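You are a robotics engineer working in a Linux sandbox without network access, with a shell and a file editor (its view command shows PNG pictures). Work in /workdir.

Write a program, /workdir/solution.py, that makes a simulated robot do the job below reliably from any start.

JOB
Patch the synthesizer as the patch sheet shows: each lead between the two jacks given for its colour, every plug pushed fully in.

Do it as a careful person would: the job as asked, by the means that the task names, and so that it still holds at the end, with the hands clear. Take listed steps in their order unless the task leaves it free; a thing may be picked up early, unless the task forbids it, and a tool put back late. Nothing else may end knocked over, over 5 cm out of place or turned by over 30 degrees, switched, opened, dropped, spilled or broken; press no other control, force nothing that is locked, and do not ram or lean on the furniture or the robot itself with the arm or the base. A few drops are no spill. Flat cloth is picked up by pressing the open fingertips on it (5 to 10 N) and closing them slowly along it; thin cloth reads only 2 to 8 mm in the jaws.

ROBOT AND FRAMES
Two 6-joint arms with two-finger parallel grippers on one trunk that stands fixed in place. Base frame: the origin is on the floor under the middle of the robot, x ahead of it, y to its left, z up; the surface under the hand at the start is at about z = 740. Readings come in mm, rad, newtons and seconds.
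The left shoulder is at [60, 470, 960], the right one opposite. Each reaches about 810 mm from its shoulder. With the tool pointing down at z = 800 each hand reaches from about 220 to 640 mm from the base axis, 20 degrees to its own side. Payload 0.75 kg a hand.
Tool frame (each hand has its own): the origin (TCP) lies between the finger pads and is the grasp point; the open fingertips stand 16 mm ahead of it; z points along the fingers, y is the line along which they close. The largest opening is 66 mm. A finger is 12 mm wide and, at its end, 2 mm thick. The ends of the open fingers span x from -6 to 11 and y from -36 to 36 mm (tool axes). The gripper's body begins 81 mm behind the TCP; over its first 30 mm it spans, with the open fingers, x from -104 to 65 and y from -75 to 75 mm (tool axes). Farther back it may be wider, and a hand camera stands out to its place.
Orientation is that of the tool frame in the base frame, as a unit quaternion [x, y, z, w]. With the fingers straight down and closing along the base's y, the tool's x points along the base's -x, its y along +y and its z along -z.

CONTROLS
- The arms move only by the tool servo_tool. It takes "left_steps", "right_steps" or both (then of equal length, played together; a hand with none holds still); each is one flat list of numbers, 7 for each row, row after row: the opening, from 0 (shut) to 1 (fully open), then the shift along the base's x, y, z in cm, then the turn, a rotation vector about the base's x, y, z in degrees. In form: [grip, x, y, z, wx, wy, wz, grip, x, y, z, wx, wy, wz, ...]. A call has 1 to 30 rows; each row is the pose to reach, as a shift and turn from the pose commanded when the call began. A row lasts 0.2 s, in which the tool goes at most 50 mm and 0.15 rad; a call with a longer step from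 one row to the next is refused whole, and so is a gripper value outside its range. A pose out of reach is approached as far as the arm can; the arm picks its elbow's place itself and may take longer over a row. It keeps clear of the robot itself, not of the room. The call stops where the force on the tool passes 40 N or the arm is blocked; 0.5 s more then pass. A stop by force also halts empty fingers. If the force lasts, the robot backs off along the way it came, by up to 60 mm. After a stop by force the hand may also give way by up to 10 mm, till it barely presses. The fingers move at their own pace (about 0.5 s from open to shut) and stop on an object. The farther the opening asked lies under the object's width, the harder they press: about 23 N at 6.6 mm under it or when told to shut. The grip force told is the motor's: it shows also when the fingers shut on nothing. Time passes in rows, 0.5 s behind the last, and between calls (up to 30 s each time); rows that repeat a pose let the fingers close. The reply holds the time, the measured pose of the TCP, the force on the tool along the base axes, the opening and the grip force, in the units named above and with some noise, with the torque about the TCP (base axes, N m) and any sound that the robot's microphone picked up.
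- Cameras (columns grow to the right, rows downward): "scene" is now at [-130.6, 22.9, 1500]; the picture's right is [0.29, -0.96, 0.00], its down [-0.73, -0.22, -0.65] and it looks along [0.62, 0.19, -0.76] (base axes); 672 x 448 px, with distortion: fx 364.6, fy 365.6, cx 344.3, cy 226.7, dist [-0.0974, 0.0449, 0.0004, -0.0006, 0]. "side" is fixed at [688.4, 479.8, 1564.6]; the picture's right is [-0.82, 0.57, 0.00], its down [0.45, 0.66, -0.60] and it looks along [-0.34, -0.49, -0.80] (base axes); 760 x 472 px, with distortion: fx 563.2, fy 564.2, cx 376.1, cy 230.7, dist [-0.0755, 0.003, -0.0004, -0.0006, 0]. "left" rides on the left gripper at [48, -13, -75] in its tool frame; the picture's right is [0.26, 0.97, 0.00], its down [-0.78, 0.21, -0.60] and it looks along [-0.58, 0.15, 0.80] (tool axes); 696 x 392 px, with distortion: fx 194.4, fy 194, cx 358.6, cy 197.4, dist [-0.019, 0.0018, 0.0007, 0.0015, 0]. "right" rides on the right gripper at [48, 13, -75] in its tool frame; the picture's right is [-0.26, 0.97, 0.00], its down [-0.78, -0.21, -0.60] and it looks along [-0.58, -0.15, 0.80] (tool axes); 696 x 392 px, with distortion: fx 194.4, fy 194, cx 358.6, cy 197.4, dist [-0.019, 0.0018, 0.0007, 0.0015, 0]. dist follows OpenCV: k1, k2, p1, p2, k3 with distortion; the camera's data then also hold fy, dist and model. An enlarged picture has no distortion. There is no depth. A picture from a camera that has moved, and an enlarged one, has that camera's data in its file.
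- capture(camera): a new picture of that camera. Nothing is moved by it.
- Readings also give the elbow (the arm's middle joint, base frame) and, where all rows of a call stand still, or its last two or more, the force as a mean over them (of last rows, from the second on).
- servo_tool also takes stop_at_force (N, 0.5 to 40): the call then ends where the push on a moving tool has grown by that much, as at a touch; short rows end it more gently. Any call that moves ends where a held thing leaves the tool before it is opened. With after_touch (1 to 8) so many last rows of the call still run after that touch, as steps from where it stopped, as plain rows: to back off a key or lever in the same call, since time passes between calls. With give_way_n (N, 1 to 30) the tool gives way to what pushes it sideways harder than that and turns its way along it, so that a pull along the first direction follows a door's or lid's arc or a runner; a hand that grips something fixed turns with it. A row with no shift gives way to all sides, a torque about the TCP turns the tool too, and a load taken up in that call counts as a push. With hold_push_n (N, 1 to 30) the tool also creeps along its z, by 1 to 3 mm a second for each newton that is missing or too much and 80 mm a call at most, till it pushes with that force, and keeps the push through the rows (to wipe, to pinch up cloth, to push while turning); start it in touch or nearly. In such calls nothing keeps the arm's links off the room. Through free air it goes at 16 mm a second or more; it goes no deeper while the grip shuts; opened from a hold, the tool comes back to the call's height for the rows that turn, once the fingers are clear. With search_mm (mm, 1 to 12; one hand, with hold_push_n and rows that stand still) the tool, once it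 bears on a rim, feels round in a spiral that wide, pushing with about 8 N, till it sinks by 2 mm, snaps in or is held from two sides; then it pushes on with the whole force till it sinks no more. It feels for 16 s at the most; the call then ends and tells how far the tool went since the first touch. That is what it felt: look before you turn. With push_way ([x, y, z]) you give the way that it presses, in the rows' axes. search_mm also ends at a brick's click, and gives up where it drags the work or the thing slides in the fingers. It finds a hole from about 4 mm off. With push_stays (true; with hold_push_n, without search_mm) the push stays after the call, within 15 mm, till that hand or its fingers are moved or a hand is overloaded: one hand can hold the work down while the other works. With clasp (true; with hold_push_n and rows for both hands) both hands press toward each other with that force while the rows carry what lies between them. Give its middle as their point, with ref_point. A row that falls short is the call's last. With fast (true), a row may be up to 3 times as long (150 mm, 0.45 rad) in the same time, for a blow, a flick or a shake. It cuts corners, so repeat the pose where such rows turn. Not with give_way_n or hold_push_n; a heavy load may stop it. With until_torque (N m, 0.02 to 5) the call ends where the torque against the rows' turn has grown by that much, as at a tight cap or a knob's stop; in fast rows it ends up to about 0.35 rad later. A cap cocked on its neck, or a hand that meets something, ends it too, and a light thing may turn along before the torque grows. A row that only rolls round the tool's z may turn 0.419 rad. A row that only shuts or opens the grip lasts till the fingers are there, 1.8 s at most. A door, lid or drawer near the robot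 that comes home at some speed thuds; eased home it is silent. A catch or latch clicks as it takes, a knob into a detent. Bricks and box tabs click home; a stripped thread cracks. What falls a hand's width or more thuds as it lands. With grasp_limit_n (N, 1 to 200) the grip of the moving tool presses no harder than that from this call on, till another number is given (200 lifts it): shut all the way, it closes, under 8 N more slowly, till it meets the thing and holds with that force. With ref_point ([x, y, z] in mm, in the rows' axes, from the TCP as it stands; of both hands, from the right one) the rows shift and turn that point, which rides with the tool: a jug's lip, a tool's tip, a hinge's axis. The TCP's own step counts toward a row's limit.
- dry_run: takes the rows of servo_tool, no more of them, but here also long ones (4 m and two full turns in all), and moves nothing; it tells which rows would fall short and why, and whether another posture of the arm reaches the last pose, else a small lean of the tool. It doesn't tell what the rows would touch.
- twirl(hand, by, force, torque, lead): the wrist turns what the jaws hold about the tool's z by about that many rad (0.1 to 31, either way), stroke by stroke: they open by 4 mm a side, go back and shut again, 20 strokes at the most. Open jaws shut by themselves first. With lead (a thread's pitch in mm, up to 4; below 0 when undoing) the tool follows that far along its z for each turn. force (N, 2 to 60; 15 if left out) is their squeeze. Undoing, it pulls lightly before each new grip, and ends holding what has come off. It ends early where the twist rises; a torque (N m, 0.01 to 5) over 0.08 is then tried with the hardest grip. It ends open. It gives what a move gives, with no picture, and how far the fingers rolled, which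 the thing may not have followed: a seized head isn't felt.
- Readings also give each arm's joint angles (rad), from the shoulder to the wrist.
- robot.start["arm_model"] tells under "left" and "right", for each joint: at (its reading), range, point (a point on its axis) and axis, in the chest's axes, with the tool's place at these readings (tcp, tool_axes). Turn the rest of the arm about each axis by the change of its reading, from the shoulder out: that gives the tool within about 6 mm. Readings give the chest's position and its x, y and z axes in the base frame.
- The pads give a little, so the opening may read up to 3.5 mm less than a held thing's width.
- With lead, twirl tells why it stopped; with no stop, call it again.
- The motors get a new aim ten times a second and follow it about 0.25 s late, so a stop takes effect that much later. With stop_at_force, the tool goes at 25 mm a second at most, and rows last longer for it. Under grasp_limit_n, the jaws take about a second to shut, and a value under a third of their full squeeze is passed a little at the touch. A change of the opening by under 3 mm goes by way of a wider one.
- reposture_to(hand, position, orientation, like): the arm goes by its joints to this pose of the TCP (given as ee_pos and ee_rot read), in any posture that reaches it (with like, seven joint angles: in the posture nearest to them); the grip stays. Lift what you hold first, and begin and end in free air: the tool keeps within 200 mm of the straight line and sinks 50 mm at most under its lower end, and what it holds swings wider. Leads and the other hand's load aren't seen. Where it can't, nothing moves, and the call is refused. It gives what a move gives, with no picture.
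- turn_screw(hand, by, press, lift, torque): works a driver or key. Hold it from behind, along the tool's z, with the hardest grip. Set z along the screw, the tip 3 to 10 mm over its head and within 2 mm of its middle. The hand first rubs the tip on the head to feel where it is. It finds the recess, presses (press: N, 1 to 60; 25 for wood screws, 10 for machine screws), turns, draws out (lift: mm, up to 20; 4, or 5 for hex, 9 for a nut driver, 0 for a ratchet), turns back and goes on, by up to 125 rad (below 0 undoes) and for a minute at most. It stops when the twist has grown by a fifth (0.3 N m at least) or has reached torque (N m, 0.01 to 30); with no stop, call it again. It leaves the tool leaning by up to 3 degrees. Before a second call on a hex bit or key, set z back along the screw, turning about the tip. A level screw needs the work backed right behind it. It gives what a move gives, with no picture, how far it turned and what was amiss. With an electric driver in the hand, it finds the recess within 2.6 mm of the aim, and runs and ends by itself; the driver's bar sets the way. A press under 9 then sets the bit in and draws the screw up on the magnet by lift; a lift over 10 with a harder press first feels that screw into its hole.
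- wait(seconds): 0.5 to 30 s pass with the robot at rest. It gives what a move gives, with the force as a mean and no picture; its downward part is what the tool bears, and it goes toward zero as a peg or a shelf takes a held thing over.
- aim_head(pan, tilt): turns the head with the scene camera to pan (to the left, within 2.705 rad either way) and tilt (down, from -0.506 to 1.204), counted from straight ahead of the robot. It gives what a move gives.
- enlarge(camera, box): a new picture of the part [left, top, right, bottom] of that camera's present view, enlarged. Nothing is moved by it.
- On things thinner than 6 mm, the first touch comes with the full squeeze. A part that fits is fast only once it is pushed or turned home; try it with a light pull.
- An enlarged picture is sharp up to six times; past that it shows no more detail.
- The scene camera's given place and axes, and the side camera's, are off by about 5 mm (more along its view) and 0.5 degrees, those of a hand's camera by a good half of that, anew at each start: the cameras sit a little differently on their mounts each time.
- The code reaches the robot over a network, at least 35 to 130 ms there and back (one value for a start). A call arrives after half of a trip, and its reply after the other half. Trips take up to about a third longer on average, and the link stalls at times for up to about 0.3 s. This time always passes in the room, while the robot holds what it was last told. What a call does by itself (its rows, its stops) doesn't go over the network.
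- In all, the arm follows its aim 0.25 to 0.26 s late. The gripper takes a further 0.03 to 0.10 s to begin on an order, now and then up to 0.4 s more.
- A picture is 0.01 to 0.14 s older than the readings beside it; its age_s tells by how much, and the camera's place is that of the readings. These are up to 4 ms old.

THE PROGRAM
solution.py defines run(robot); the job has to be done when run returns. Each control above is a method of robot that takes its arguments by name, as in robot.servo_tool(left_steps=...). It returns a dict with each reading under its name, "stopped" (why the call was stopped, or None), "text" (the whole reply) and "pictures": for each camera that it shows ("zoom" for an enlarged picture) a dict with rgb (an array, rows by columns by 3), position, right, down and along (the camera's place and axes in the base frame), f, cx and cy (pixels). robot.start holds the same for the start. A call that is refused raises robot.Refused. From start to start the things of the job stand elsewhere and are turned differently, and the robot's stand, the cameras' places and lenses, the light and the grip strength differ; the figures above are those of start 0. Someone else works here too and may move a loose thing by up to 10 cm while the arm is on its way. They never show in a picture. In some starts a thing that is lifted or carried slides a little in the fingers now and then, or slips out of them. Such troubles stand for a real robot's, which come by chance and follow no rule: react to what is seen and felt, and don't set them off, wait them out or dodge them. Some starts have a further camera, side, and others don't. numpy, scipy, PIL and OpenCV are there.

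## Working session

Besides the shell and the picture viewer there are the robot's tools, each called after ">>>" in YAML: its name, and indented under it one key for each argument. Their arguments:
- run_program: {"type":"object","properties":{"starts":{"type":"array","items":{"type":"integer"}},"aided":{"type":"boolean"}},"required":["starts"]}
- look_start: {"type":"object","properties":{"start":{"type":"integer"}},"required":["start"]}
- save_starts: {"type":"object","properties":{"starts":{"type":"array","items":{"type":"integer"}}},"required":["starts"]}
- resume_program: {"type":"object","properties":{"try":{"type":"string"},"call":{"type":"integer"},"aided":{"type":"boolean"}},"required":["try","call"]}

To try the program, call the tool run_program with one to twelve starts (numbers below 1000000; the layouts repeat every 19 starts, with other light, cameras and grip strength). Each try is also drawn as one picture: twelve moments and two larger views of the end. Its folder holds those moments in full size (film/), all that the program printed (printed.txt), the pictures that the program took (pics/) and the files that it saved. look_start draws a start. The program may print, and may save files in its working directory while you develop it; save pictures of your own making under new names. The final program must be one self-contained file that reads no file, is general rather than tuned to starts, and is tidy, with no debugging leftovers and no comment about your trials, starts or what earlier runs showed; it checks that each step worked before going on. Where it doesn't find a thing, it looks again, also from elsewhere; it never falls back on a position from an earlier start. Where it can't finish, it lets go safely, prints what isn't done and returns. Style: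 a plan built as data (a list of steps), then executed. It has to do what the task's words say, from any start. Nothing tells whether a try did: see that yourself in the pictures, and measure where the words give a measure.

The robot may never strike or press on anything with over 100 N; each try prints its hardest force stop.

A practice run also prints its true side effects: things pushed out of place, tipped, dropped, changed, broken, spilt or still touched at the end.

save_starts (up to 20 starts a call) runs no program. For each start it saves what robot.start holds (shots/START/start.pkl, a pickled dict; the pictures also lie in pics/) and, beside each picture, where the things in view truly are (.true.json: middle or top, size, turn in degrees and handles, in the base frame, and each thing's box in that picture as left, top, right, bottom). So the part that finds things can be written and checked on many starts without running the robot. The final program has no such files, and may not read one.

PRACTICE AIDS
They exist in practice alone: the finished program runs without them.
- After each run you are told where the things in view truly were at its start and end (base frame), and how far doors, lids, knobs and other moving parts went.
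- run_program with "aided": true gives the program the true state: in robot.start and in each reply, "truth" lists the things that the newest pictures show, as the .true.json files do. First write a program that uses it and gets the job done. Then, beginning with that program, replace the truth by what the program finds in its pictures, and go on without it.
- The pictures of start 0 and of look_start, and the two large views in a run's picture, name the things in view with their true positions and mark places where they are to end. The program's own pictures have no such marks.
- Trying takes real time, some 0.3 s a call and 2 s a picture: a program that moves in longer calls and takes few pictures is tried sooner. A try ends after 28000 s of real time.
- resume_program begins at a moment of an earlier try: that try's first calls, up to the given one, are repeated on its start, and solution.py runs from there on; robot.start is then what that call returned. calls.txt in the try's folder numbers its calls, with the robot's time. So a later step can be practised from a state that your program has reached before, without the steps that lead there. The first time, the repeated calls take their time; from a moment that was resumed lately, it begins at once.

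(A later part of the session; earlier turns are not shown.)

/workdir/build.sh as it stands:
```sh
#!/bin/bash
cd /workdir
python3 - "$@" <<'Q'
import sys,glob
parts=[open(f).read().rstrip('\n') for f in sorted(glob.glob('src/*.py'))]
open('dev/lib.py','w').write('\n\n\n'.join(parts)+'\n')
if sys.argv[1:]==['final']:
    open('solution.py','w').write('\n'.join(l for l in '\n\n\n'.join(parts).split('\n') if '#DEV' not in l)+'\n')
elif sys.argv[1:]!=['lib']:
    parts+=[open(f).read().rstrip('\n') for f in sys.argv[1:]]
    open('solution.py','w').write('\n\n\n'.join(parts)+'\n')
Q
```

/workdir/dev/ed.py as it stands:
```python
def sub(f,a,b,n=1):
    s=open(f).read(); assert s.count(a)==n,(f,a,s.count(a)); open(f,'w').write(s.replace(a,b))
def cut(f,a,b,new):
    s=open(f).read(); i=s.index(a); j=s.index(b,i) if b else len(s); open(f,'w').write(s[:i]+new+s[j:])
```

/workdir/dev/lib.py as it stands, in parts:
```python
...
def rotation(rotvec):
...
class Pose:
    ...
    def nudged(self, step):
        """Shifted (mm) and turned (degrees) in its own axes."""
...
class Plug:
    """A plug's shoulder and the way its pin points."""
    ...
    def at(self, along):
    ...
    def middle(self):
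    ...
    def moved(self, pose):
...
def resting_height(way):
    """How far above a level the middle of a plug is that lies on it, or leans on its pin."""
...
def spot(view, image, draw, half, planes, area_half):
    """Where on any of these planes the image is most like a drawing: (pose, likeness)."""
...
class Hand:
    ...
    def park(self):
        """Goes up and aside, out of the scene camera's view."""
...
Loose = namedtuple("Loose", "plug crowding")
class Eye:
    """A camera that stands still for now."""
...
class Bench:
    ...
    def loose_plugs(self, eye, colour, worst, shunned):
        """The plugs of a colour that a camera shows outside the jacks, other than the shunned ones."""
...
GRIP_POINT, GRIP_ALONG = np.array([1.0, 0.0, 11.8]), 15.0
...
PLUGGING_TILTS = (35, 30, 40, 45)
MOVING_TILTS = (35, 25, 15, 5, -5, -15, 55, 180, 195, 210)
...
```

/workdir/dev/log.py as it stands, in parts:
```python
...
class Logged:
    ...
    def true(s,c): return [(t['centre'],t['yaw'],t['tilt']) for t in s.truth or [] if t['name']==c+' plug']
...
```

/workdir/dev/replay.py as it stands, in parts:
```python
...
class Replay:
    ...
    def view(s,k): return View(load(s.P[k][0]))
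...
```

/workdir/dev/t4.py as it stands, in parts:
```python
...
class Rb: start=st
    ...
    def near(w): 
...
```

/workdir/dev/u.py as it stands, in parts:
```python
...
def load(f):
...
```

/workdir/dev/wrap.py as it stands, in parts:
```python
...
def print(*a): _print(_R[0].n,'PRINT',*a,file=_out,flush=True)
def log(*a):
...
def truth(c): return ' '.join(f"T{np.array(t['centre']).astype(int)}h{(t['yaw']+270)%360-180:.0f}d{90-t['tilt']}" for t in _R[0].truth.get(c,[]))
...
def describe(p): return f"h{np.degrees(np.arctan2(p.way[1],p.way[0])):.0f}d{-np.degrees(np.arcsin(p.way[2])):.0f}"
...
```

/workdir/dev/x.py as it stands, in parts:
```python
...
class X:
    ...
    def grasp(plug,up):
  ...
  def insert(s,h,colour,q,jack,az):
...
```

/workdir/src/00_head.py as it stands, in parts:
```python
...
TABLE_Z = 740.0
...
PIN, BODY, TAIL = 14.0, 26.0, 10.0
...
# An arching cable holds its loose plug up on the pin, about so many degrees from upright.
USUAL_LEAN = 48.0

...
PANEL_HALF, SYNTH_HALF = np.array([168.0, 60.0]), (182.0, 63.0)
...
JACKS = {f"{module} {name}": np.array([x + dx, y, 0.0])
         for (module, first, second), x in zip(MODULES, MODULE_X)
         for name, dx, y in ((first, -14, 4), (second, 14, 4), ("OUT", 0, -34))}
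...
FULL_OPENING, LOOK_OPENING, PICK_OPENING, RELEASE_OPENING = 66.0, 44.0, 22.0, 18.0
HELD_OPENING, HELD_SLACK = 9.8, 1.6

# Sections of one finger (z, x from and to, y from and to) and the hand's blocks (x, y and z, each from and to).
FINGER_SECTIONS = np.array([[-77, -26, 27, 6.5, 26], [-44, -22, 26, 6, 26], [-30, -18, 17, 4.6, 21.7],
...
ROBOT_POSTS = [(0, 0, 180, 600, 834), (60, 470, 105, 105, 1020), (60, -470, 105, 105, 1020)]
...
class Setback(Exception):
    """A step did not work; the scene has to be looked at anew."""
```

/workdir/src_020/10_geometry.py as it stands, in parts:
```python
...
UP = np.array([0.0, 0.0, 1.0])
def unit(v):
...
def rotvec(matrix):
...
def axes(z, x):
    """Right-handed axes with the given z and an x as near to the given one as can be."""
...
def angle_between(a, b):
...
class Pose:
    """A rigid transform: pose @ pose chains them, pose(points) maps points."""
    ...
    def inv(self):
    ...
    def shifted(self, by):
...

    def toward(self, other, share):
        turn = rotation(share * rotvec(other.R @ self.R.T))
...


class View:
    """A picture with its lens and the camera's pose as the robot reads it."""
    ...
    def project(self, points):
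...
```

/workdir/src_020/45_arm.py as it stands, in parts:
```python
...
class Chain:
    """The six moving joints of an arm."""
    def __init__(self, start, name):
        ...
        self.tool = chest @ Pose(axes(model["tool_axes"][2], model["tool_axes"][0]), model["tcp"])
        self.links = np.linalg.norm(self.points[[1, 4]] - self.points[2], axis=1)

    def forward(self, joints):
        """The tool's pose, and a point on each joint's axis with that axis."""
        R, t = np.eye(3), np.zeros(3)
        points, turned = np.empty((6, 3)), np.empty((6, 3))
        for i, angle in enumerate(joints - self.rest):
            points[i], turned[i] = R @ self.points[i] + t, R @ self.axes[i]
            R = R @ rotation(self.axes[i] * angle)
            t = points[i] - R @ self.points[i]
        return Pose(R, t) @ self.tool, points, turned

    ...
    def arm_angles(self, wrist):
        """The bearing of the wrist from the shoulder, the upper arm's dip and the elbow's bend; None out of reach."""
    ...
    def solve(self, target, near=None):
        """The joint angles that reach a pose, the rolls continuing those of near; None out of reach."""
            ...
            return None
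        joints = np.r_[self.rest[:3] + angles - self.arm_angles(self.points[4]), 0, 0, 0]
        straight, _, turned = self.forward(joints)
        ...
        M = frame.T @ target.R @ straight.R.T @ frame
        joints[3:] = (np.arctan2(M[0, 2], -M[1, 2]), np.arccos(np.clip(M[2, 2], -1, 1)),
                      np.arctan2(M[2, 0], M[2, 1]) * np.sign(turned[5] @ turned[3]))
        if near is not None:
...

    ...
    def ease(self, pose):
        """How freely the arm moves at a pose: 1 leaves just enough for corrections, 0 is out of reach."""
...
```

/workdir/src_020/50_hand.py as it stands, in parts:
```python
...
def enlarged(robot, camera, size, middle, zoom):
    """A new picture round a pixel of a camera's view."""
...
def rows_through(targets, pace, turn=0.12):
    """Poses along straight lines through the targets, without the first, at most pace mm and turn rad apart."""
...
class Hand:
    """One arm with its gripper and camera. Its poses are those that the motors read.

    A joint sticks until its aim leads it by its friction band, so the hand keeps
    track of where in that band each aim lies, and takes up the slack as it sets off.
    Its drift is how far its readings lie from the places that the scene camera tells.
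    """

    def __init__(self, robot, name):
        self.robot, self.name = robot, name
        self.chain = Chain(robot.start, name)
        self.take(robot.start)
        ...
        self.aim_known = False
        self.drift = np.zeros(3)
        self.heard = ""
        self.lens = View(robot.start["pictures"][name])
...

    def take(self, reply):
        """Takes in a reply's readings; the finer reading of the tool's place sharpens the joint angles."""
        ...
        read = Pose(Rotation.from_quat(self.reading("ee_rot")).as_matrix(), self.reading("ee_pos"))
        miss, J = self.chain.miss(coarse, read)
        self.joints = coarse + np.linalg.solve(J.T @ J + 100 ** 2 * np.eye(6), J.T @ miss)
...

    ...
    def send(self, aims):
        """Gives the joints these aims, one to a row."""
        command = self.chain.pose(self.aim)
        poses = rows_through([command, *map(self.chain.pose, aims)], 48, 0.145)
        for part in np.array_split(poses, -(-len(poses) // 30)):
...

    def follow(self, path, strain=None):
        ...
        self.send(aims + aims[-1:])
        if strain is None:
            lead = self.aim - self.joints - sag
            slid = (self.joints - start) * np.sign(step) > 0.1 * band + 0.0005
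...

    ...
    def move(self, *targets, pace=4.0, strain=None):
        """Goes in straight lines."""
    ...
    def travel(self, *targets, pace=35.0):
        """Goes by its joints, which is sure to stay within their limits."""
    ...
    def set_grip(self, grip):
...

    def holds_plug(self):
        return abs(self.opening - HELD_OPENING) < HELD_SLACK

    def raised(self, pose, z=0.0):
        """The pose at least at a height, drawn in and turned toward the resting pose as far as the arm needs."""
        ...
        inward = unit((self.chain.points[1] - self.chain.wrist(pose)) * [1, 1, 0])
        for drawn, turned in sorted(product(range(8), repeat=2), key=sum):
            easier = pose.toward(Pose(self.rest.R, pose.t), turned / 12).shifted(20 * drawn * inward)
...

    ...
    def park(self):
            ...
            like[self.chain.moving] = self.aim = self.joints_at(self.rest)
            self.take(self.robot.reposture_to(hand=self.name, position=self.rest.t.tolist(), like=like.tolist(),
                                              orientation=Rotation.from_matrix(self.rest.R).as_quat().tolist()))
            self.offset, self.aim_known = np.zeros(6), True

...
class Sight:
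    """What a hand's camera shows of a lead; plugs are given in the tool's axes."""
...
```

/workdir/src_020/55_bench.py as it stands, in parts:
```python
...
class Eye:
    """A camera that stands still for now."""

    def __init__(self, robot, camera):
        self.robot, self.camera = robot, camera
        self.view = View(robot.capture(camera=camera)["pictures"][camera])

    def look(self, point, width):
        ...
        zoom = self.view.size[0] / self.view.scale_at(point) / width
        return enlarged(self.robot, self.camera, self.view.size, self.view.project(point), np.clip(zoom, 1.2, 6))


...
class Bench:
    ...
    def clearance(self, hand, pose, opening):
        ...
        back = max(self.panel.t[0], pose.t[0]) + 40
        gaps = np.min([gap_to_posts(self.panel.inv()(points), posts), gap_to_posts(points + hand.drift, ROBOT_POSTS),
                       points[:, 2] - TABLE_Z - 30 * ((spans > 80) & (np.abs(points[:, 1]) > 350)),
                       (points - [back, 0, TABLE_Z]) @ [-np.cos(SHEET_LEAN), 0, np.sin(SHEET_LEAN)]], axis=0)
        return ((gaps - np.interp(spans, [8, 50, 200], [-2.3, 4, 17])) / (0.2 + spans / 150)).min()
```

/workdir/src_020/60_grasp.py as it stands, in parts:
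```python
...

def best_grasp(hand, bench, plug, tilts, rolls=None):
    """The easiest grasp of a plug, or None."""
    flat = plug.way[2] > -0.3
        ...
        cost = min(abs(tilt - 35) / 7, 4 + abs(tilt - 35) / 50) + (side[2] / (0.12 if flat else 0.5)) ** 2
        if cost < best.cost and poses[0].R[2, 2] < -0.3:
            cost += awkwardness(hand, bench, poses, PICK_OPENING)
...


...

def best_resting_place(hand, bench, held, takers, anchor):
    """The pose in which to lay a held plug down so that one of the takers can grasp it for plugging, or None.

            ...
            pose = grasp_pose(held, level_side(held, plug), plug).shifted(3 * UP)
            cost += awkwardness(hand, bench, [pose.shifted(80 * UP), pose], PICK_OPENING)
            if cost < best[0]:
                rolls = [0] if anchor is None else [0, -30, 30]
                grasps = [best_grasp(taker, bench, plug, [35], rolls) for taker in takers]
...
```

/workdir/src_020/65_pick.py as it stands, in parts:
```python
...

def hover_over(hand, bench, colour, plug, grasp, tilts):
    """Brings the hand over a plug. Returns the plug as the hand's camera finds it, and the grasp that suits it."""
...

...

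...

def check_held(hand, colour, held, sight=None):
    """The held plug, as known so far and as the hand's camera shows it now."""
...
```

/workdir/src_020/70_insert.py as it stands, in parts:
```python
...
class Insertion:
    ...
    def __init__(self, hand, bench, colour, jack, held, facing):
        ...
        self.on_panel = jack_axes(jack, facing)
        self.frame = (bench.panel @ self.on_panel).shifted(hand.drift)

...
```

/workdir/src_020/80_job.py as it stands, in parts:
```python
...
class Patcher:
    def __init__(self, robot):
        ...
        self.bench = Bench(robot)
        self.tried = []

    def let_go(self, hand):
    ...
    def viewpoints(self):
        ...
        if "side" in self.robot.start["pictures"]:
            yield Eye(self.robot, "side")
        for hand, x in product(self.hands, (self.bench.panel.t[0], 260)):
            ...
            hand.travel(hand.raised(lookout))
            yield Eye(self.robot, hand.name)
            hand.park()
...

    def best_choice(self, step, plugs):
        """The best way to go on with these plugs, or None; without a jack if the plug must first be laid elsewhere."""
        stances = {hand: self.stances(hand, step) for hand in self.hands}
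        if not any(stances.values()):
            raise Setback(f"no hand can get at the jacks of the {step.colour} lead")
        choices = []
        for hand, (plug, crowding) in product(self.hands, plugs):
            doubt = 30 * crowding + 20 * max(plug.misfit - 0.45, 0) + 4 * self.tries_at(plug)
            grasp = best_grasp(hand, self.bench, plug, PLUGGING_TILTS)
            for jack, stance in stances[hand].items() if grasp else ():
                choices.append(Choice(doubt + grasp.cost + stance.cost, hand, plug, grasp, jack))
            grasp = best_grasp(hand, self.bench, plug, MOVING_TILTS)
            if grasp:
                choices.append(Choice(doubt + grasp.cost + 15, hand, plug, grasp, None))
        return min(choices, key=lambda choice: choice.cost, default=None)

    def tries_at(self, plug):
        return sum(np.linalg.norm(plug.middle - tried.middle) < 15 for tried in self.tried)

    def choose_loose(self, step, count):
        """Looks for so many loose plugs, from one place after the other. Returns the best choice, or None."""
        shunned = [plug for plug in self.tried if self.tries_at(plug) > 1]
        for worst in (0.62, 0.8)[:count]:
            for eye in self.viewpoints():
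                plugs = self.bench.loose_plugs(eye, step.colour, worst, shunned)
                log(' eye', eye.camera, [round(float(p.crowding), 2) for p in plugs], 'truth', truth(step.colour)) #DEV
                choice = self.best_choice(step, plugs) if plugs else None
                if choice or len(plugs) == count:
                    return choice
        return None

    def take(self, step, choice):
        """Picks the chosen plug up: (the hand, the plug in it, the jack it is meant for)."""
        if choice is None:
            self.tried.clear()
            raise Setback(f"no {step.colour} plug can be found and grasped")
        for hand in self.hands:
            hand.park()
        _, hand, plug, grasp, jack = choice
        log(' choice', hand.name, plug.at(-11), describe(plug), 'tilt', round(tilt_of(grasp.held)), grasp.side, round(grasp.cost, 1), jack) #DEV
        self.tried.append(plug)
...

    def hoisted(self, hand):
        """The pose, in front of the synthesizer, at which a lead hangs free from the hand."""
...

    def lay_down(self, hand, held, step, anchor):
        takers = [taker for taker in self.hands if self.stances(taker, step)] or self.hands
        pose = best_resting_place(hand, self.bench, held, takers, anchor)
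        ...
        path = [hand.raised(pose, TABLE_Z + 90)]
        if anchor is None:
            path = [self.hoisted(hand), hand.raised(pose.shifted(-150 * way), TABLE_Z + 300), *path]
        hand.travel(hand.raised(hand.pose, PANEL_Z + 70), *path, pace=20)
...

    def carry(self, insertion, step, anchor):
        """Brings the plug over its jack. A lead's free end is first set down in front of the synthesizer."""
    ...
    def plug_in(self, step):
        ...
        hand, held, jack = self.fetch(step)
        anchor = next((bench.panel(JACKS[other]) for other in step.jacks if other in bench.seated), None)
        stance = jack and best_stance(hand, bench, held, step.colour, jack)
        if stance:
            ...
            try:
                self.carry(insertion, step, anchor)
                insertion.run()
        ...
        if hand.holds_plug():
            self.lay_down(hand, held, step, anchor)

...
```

```bash
cd /workdir && python3 - <<'E'
import sys; sys.path.insert(0,'dev')
from ed import *
sub('src/00_head.py','USUAL_LEAN = 48.0','USUAL_LEAN = 47.0')

f='src/45_arm.py'
sub(f,'''        self.links = np.linalg.norm(self.points[[1, 4]] - self.points[2], axis=1)
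''','''        self.links = np.linalg.norm(self.points[[1, 4]] - self.points[2], axis=1)
        self.error, self.shift = np.zeros(6), np.zeros(3)

    def calibrate(self, joints, seen):
        """Makes the chain agree with a seen pose of the tool, by errors of the wrist's joints and a shift of the whole."""
        miss, J = self.miss(joints, seen)
        wrist = J[3:, 3:]
        self.error[3:] = np.linalg.solve(wrist.T @ wrist + 30 ** 2 * np.eye(3), wrist.T @ miss[3:])
        self.shift = seen.t - self.pose(joints).t
        self.points, self.tool = self.points + self.shift, self.tool.shifted(self.shift)
''')
sub(f,'enumerate(joints - self.rest)','enumerate(joints + self.error - self.rest)')
sub(f,'self.arm_angles(self.points[4]), 0, 0, 0]','self.arm_angles(self.points[4]), 0, 0, 0] - self.error')
sub(f,'''        joints[3:] = (np.arctan2(M[0, 2], -M[1, 2]), np.arccos(np.clip(M[2, 2], -1, 1)),
                      np.arctan2''','''        joints[3:] += (np.arctan2(M[0, 2], -M[1, 2]), np.arccos(np.clip(M[2, 2], -1, 1)),
                       np.arctan2''')

f='src/50_hand.py'
sub(f,'''    """One arm with its gripper and camera. Its poses are those that the motors read.

''','''    """One arm with its gripper and camera.

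    The robot is spoken to by the chain of its motors; all else goes by a calibrated one.
''')
sub(f,'''    Its drift is how far its readings lie from the places that the scene camera tells.
''','')
sub(f,'self.chain = Chain(robot.start, name)','self.motors, self.chain = Chain(robot.start, name), Chain(robot.start, name)')
sub(f,'        self.drift = np.zeros(3)\n','')
sub(f,'miss, J = self.chain.miss(coarse, read)','miss, J = self.motors.miss(coarse, read)')
sub(f,'''        command = self.chain.pose(self.aim)
        poses = rows_through([command, *map(self.chain.pose, aims)], 48, 0.145)''','''        command = self.motors.pose(self.aim)
        poses = rows_through([command, *map(self.motors.pose, aims)], 48, 0.145)''')
sub(f,'        if strain is None:\n            lead','        if strain is None and not self.touches():\n            lead')
sub(f,'''    def holds_plug(self):''','''    def touches(self):
        return self.force[2] > TOUCH_FORCE

    def holds_plug(self):''')
sub(f,'product(range(8), repeat=2)','product(range(13), repeat=2)')
sub(f,'''            self.take(self.robot.reposture_to(hand=self.name, position=self.rest.t.tolist(), like=like.tolist(),
                                              orientation=Rotation.from_matrix(self.rest.R).as_quat().tolist()))
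''','''            pose = self.motors.pose(self.aim)
            self.take(self.robot.reposture_to(hand=self.name, position=pose.t.tolist(), like=like.tolist(),
                                              orientation=Rotation.from_matrix(pose.R).as_quat().tolist()))
''')
sub('src/00_head.py','HELD_OPENING, HELD_SLACK = 9.8, 1.6\n','HELD_OPENING, HELD_SLACK = 9.8, 1.6\nTOUCH_FORCE = 7.0\n')

f='src/55_bench.py'
sub(f,'''    """A camera that stands still for now."""

    def __init__(self, robot, camera):
        self.robot, self.camera = robot, camera
        self.view = View(robot.capture(camera=camera)["pictures"][camera])
''','''    """A camera that stands still for now, where the robot reads it or at a pose that is better known."""

    def __init__(self, robot, camera, pose=None):
        self.robot, self.camera = robot, camera
        self.view = View(robot.capture(camera=camera)["pictures"][camera])
        self.view.pose = pose or self.view.pose
''')
sub(f,'''        return enlarged(self.robot, self.camera, self.view.size, self.view.project(point), np.clip(zoom, 1.2, 6))
''','''        view = enlarged(self.robot, self.camera, self.view.size, self.view.project(point), np.clip(zoom, 1.2, 6))
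        view.pose = self.view.pose
        return view

    def tied_to(self, panel):
        """The same camera, shifted so that it sees the panel where the scene camera does."""
        seen, likeness = spot(self.view, self.view.grey, drawn_panel, PANEL_HALF + 10, [panel], PANEL_HALF + 50)
        log('  tied', panel.t - seen.t, round(likeness, 2)) #DEV
        if likeness > 0.4:
            self.view.pose = self.view.pose.shifted(panel.t - seen.t)
        return self
''')
sub(f,'''        gaps = np.min([gap_to_posts(self.panel.inv()(points), posts), gap_to_posts(points + hand.drift, ROBOT_POSTS),
''','''        gaps = np.min([gap_to_posts(self.panel.inv()(points), posts),
                       gap_to_posts(points - hand.chain.shift, ROBOT_POSTS),
''')

f='src/10_geometry.py'
sub(f,'''    def toward(self, other, share):''','''    def turn_to(self, other):
        return np.degrees(np.linalg.norm(rotvec(other.R @ self.R.T)))

    def toward(self, other, share):''')

f='src/60_grasp.py'
sub(f,'''def best_grasp(hand, bench, plug, tilts, rolls=None):
    """The easiest grasp of a plug, or None."""''','''def best_grasp(hand, bench, plug, tilts, rolls=None, near=None):
    """The easiest grasp of a plug, if need be one that is turned little from the pose near; or None."""''')
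sub(f,'''        if cost < best.cost and poses[0].R[2, 2] < -0.3:''','''        cost += near.turn_to(poses[0]) / 20 if near else 0
        if cost < best.cost and poses[0].R[2, 2] < -0.3:''')
sub(f,'''            cost += awkwardness(hand, bench, [pose.shifted(80 * UP), pose], PICK_OPENING)
''','''            cost += awkwardness(hand, bench, [pose.shifted(80 * UP), pose], PICK_OPENING)
            cost += 6 * (anchor is None and hand.chain.ease(laying_start(pose, held)) < 0.5)
''')
sub(f,'''def best_resting_place(''','''def laying_start(pose, held):
    """Where a hanging lead has to begin, so that it is laid out behind its plug on the way to a pose."""
    return pose.shifted(-150 * pose.R @ held.way + 285 * UP)


def best_resting_place(''')

cut('src/65_pick.py','def hover_over','def check_held','''class Approach:
    """Brings the open fingers round a resting plug, looking after each move."""

    def __init__(self, hand, bench, colour, plug, grasp, tilts):
        self.hand, self.bench, self.colour, self.grasp, self.tilts = hand, bench, colour, grasp, tilts
        self.planned = self.found = plug
        self.floor = -np.inf

    def levelled(self, middle):
        """A plug like the found one, round a middle; one that lies nearly flat is taken to lie flat."""
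        way = unit(self.found.way * [1, 1, self.found.way[2] < -0.2])
        return Plug(middle + way * BODY / 2, way)

    def pose(self, back):
        return grasp_pose(self.grasp.held, self.grasp.side, self.levelled(self.found.middle), back)

    def look(self, far=False):
        hand = self.hand
        guess = self.found.moved(hand.pose.inv())
        sight = Sight(hand, self.colour, guess.middle, 2.2 if far else 3)
        seen = sight.search(guess, 30) if far else sight.plug(guess)
        if seen is None:
            raise Setback(f"the {self.colour} plug is not where it was")
        self.raw = seen #DEV
        found = sight.tempered(seen, guess, 0.4 if far else 1).moved(hand.pose)
        ray = found.middle - hand.pose(hand.mount.t)
        log(' found', found.middle - self.found.middle, describe(found), describe(seen.moved(hand.pose)), round(found.misfit, 2)) if far else None #DEV
        self.found = found.moved(Pose(t=ray / ray[2] * max(self.floor - found.middle[2], 0)))

    def grasp_stands(self):
        """Chooses the grasp anew if the plug lies otherwise than planned. Returns whether the hand is turned for it."""
        hand, planned = self.hand, self.planned
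        shift = (self.found.middle - planned.middle) * [1, 1, 0]
        astray = np.linalg.norm(shift) > 16 or min(hand.chain.ease(self.pose(back)) for back in (0, 20)) < 0.4
        way = self.levelled(planned.middle).way
        if astray or angle_between(way, planned.way) > 10:
            rise = resting_height(way) - resting_height(planned.way)
            self.planned = self.levelled(planned.middle + astray * shift + rise * UP)
            self.grasp = best_grasp(hand, self.bench, self.planned, self.tilts, near=hand.pose)
            if self.grasp is None:
                raise Setback(f"the {hand.name} hand has no room at the {self.colour} plug")
            log(' regrasp', astray, describe(self.planned), round(tilt_of(self.grasp.held)), self.grasp.side, round(self.grasp.cost, 1), round(hand.pose.turn_to(self.pose(0)))) #DEV
        return hand.pose.turn_to(self.pose(0)) < 22

    def step(self, backs, limits):
        """Moves on toward the plug and looks. Returns the miss as a share of its limits: aside, deep and along."""
        hand, held = self.hand, self.grasp.held
        hand.move(*map(self.pose, backs), pace=4 + backs[-1] / 4)
        if backs[-1] == 0 and hand.touches():
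            self.floor = min(hand.pose(held.middle)[2] + 0.5, self.found.middle[2] + 6)
        self.look()
        target = self.pose(backs[-1])
        miss = (hand.pose.inv()(target(held.middle)) - held.middle) @ axes(held.way, ACROSS)
        log(' back', backs[-1], 'miss', miss, 'tilt', round(tilt_of(self.raw), 1), round(np.degrees(self.raw.way[1]), 1), 'fit', round(self.raw.misfit, 2), 'F', hand.force, 'z', round(self.found.middle[2], 1)) #DEV
        return max(*np.abs(miss) / limits, hand.pose.turn_to(target) / 9)

    def draw_near(self):
        hand, hover = self.hand, self.pose(60)
        hand.grip = LOOK_OPENING
        hand.travel(hand.raised(hover, hover.t[2] + 90), hover)
        self.look(far=True)
        miss = np.inf
        for allowed in (1, 1, 1, 1, 2, 2, 2, 2):
            if not self.grasp_stands():
                hand.travel(hand.raised(hand.pose, self.pose(45).t[2]), self.pose(55), pace=15)
                self.look(far=True)
                miss = np.inf
            elif miss < allowed and hand.pose.turn_to(self.pose(0)) < 9 * allowed:
                return
            else:
                hand.grip = PICK_OPENING
                miss = self.step([20], [3, 6, 5])
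        raise Setback(f"the fingers do not come to rest over the {self.colour} plug")

    def run(self):
        """Returns the plug between the fingers, in the tool's axes."""
        hand, backs = self.hand, [13, 0]
        self.draw_near()
        for allowed in (1, 1, 1.4, 2, 2):
            if self.step(backs, [3, 2.8, 2]) < allowed:
                if hand.force[2] > 1.5 * TOUCH_FORCE:
                    hand.move(hand.pose.shifted(0.5 * UP), strain=0)
                return self.found.moved(hand.pose.inv())
            backs = [7, 0] if hand.touches() else [0]
        raise Setback(f"the fingers do not come to rest round the {self.colour} plug")


def pick(hand, bench, colour, plug, grasp, tilts):
    """Grasps a plug under the hand camera's eye and lifts it. Returns it in the tool's axes."""
    seen = Approach(hand, bench, colour, plug, grasp, tilts).run()
    hand.set_grip(0)
    log(' closed', hand.opening, hand.force) #DEV
    if not hand.holds_plug():
        raise Setback(f"the fingers did not close on the {colour} plug alone")
    hand.move(hand.pose.shifted(19 * UP), hand.raised(hand.pose, hand.pose.t[2] + 50), pace=10)
    return check_held(hand, colour, Plug(seen.shoulder * [1, 0, 1], seen.way * [1, 0, 1]))


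''')
sub('src/70_insert.py','(bench.panel @ self.on_panel).shifted(hand.drift)','bench.panel @ self.on_panel')
E
grep -n "drift" src/*.py
```

```text
src/80_job.py:45:    def learn_drift(self, hand):
src/80_job.py:56:                    hand.drift = hand.pose(GRIP_POINT) - bench.panel(tool(GRIP_POINT))
src/80_job.py:57:                    log('drift', hand.name, hand.drift) #DEV
src/80_job.py:160:        pose, way = pose.shifted(hand.drift), pose.R @ held.way
src/80_job.py:230:            patcher.attempt(patcher.learn_drift, hand)
```

```bash
cd /workdir && python3 - <<'E'
import sys; sys.path.insert(0,'dev')
from ed import *
f='src/65_pick.py'
sub(f,'''    """Brings the open fingers round a resting plug, looking after each move."""
''','''    """Brings the open fingers round a resting plug, looking after each move.

    tilts holds the sets of tilts to choose another grasp from, the preferred set first.
    """
''')
sub(f,'''            self.grasp = best_grasp(hand, self.bench, self.planned, self.tilts, near=hand.pose)
''','''            grasps = (best_grasp(hand, self.bench, self.planned, tilts, near=hand.pose) for tilts in self.tilts)
            self.grasp = next(filter(None, grasps), None)
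''')
f='src/80_job.py'
sub(f,'''    def learn_drift(self, hand):''','''    def calibrate(self, hand):''')
sub(f,'''                    hand.drift = hand.pose(GRIP_POINT) - bench.panel(tool(GRIP_POINT))
                    log('drift', hand.name, hand.drift) #DEV
''','''                    hand.chain.calibrate(hand.joints, bench.panel @ tool)
                    hand.take(hand.reply)
                    log('drift', hand.name, hand.chain.shift, np.degrees(hand.chain.error[3:])) #DEV
''')
sub(f,'patcher.learn_drift','patcher.calibrate')
sub(f,'''yield Eye(self.robot, "side")''','''yield Eye(self.robot, "side").tied_to(self.bench.panel)''')
sub(f,'''yield Eye(self.robot, hand.name)''','''yield Eye(self.robot, hand.name, hand.pose @ hand.mount)''')
cut(f,'    def best_choice','    def hoisted','''    def best_choice(self, step, plugs):
        """The best way to go on with these plugs, or None; without a jack if the plug must first be laid elsewhere.

        A lead's first plug goes to the harder jack, since its second one has to be taken as it lies.
        """
        stances = {hand: self.stances(hand, step) for hand in self.hands}
        if not any(stances.values()):
            raise Setback(f"no hand can get at the jacks of the {step.colour} lead")
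        hardship = {jack: np.mean([min(own[jack].cost, 8) if jack in own else 8 for own in stances.values()])
                    for jack in step.jacks}
        choices = []
        for hand, (plug, crowding) in product(self.hands, plugs):
            doubt = 30 * crowding + 20 * max(plug.misfit - 0.45, 0)
            doubt += 2 * self.tries_at(plug, self.hands) + 5 * self.tries_at(plug, [hand])
            grasp = best_grasp(hand, self.bench, plug, PLUGGING_TILTS)
            for jack, stance in stances[hand].items() if grasp else ():
                cost = stance.cost + 0.5 * (max(hardship.values()) - hardship[jack]) + 6 * (jack == self.given_up)
                choices.append(Choice(doubt + grasp.cost + cost, hand, plug, grasp, jack))
            grasp = best_grasp(hand, self.bench, plug, MOVING_TILTS) if self.anchor(step) is None else None
            if grasp:
                choices.append(Choice(doubt + grasp.cost + 17, hand, plug, grasp, None))
        return min(choices, key=lambda choice: choice.cost, default=None)

    def anchor(self, step):
        """Where one end of a step's lead is plugged in, or None."""
        return next((self.bench.panel(JACKS[jack]) for jack in step.jacks if jack in self.bench.seated), None)

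    def tries_at(self, plug, hands):
        return sum(tried.hand in hands and np.linalg.norm(plug.middle - tried.plug.middle) < 20 for tried in self.tried)

    def choose_loose(self, step, count):
        """Looks for so many loose plugs, from one place after the other. Returns the best choice, or None."""
        doubtful = [tried.plug for tried in self.tried if tried.plug.misfit > 0.5]
        shunned = [plug for plug in doubtful if self.tries_at(plug, self.hands) > 1]
        for worst in (0.62, 0.8)[:count]:
            for eye in self.viewpoints():
                plugs = self.bench.loose_plugs(eye, step.colour, worst, shunned)
                log(' eye', eye.camera, [round(float(p.crowding), 2) for p in plugs], 'truth', truth(step.colour)) #DEV
                choice = self.best_choice(step, plugs) if plugs else None
                if choice or len(plugs) == count:
                    return choice
        return None

    def take(self, step, choice):
        """Picks the chosen plug up: (the hand, the plug in it, the jack it is meant for)."""
        if choice is None:
            self.tried.clear()
            raise Setback(f"no {step.colour} plug can be found and grasped")
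        for hand in self.hands:
            hand.park()
        _, hand, plug, grasp, jack = choice
        log(' choice', hand.name, plug.at(-11), describe(plug), 'tilt', round(tilt_of(grasp.held)), grasp.side, round(grasp.cost, 1), jack) #DEV
        self.tried.append(choice)
        tilts = [PLUGGING_TILTS] * bool(jack) + [MOVING_TILTS] * (self.anchor(step) is None)
        return hand, pick(hand, self.bench, step.colour, plug, grasp, tilts), jack

    def fetch(self, step):
        """Takes a loose plug; or, to begin anew, one that stands proud or whose other end can't be got in."""
        bench = self.bench
        standing = sorted((jack for jack in step.jacks if jack in bench.seated), key=lambda jack: jack in bench.proud)
        stuck = standing and (standing[-1] in bench.proud or len(self.tried) >= 4)
        choice = None if stuck else self.choose_loose(step, 2 - len(standing))
        if choice or not standing:
            return self.take(step, choice)
        jack = self.given_up = standing[-1]
        log('UNPLUG', jack) #DEV
        plug = Plug(bench.panel(JACKS[jack]) + bench.proud.get(jack, 0) * UP, -UP)
        self.tried.clear()
        del bench.seated[jack]
        try:
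            return self.take(step, self.best_choice(step, [Loose(plug, 0)]))
        except self.troubles:
            bench.seated[jack] = step.colour
            raise

''')
sub(f,'''        self.tried = []
''','''        self.tried, self.given_up = [], None
''')
sub(f,'''    def lay_down(self, hand, held, step, anchor):
''','''    def lay_down(self, hand, held, step):
        anchor = self.anchor(step)
''')
sub(f,'''        pose, way = pose.shifted(hand.drift), pose.R @ held.way
''','')
sub(f,'hand.raised(pose.shifted(-150 * way), TABLE_Z + 300)','hand.raised(laying_start(pose, held))')
sub(f,'def carry(self, insertion, step, anchor):','def carry(self, insertion, step):')
sub(f,'''        if anchor is None:
            between''','''        if self.anchor(step) is None:
            between''')
sub(f,'''        anchor = next((bench.panel(JACKS[other]) for other in step.jacks if other in bench.seated), None)
''','')
sub(f,'self.carry(insertion, step, anchor)','self.carry(insertion, step)')
sub(f,'self.lay_down(hand, held, step, anchor)','self.lay_down(hand, held, step)')
E
./build.sh dev/wrap.py && python3 dev/names.py
cat > dev/t33.py <<'E'
from replay import *
np.set_printoptions(precision=2,suppress=True,linewidth=200)
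st=pickle.load(open('runs/020_start1/start.pkl','rb'))
rng=np.random.default_rng(0)
for name in ('left','right'):
    c=Chain(st,name); true=Chain(st,name); true.error[3:]=np.radians([3,-4,5]); true.points=true.points+[5,-8,2]; true.tool=true.tool.shifted([5,-8,2])
    P=Pose(rotation([0,-0.9,0])@axes(-UP,[-1,0,0]),[480,100 if name=='left' else -100,840])
    q=c.solve(P); c.calibrate(q,true.pose(q)); print(q,np.degrees(c.error),c.shift)
    for _ in range(4):
        Q=P.nudged(rng.normal(size=6)*[40,40,40,15,15,15]); q=c.solve(Q); print(c.miss(q,Q)[0],c.ease(Q))
# side registration
lib.log=print
for s in (1,2,3,4,8,11):
    R=Replay(f'runs/020_start{s}'); st=R.patcher.robot.start
    if 'side' in st['pictures']:
        class Rob:
            def capture(s,camera): return st
        Eye(Rob(),'side').tied_to(R.bench.panel)
        print(s,R.bench.panel.t-[t for t in st['truth'] if 'synth' in t['name']][0]['centre'])
E
python3 dev/t33.py 2>&1 | grep -v "panel agree"
```

```text
long 668 123
[ 0.95  0.65  1.64 -1.31  0.72  1.95] [ 0.    0.    0.    3.17 -3.83  4.83] [ 5.06 -8.68  2.12]
[-0.  0. -0.  0.  0.  0.] 3.266817001349065
[-0.  0. -0.  0.  0.  0.] 3.168691045338325
[-0.  0. -0.  0.  0.  0.] 4.141690337729837
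[ 0.  0. -0.  0.  0.  0.] 1.020589800318925
[ 0.95  0.65  1.64 -1.32  0.72  1.95] [ 0.    0.    0.    3.17 -3.83  4.83] [ 5.06 -7.32  2.12]
[ 0.  0. -0.  0.  0.  0.] 3.0033812620643228
[0. 0. 0. 0. 0. 0.] 3.7082514366241113
[0. 0. 0. 0. 0. 0.] 1.3914670182767472
[ 0. -0.  0.  0.  0.  0.] 3.411681868455839
  tied [-16.4   13.53   0.  ] 0.83
Traceback (most recent call last):
  File "/workdir/dev/t33.py", line 19, in <module>
    print(s,R.bench.panel.t-[t for t in st['truth'] if 'synth' in t['name']][0]['centre'])
                            ~~~~~~~~~~~~~~~~~~~~~~~~~~~~~~~~~~~~~~~~~~~~~~~~^^^
IndexError: list index out of range
```

```bash
cd /workdir && python3 - <<'E'
import sys; sys.path.insert(0,'dev')
from ed import *
sub('src/45_arm.py','''"""Makes the chain agree with a seen pose of the tool, by errors of the wrist's joints and a shift of the whole."""''','''"""Makes the chain agree with a seen pose of the tool, by errors of the wrist's joints and a shift."""''')
E
./build.sh dev/wrap.py && python3 dev/names.py
```

```text
(no output)
```

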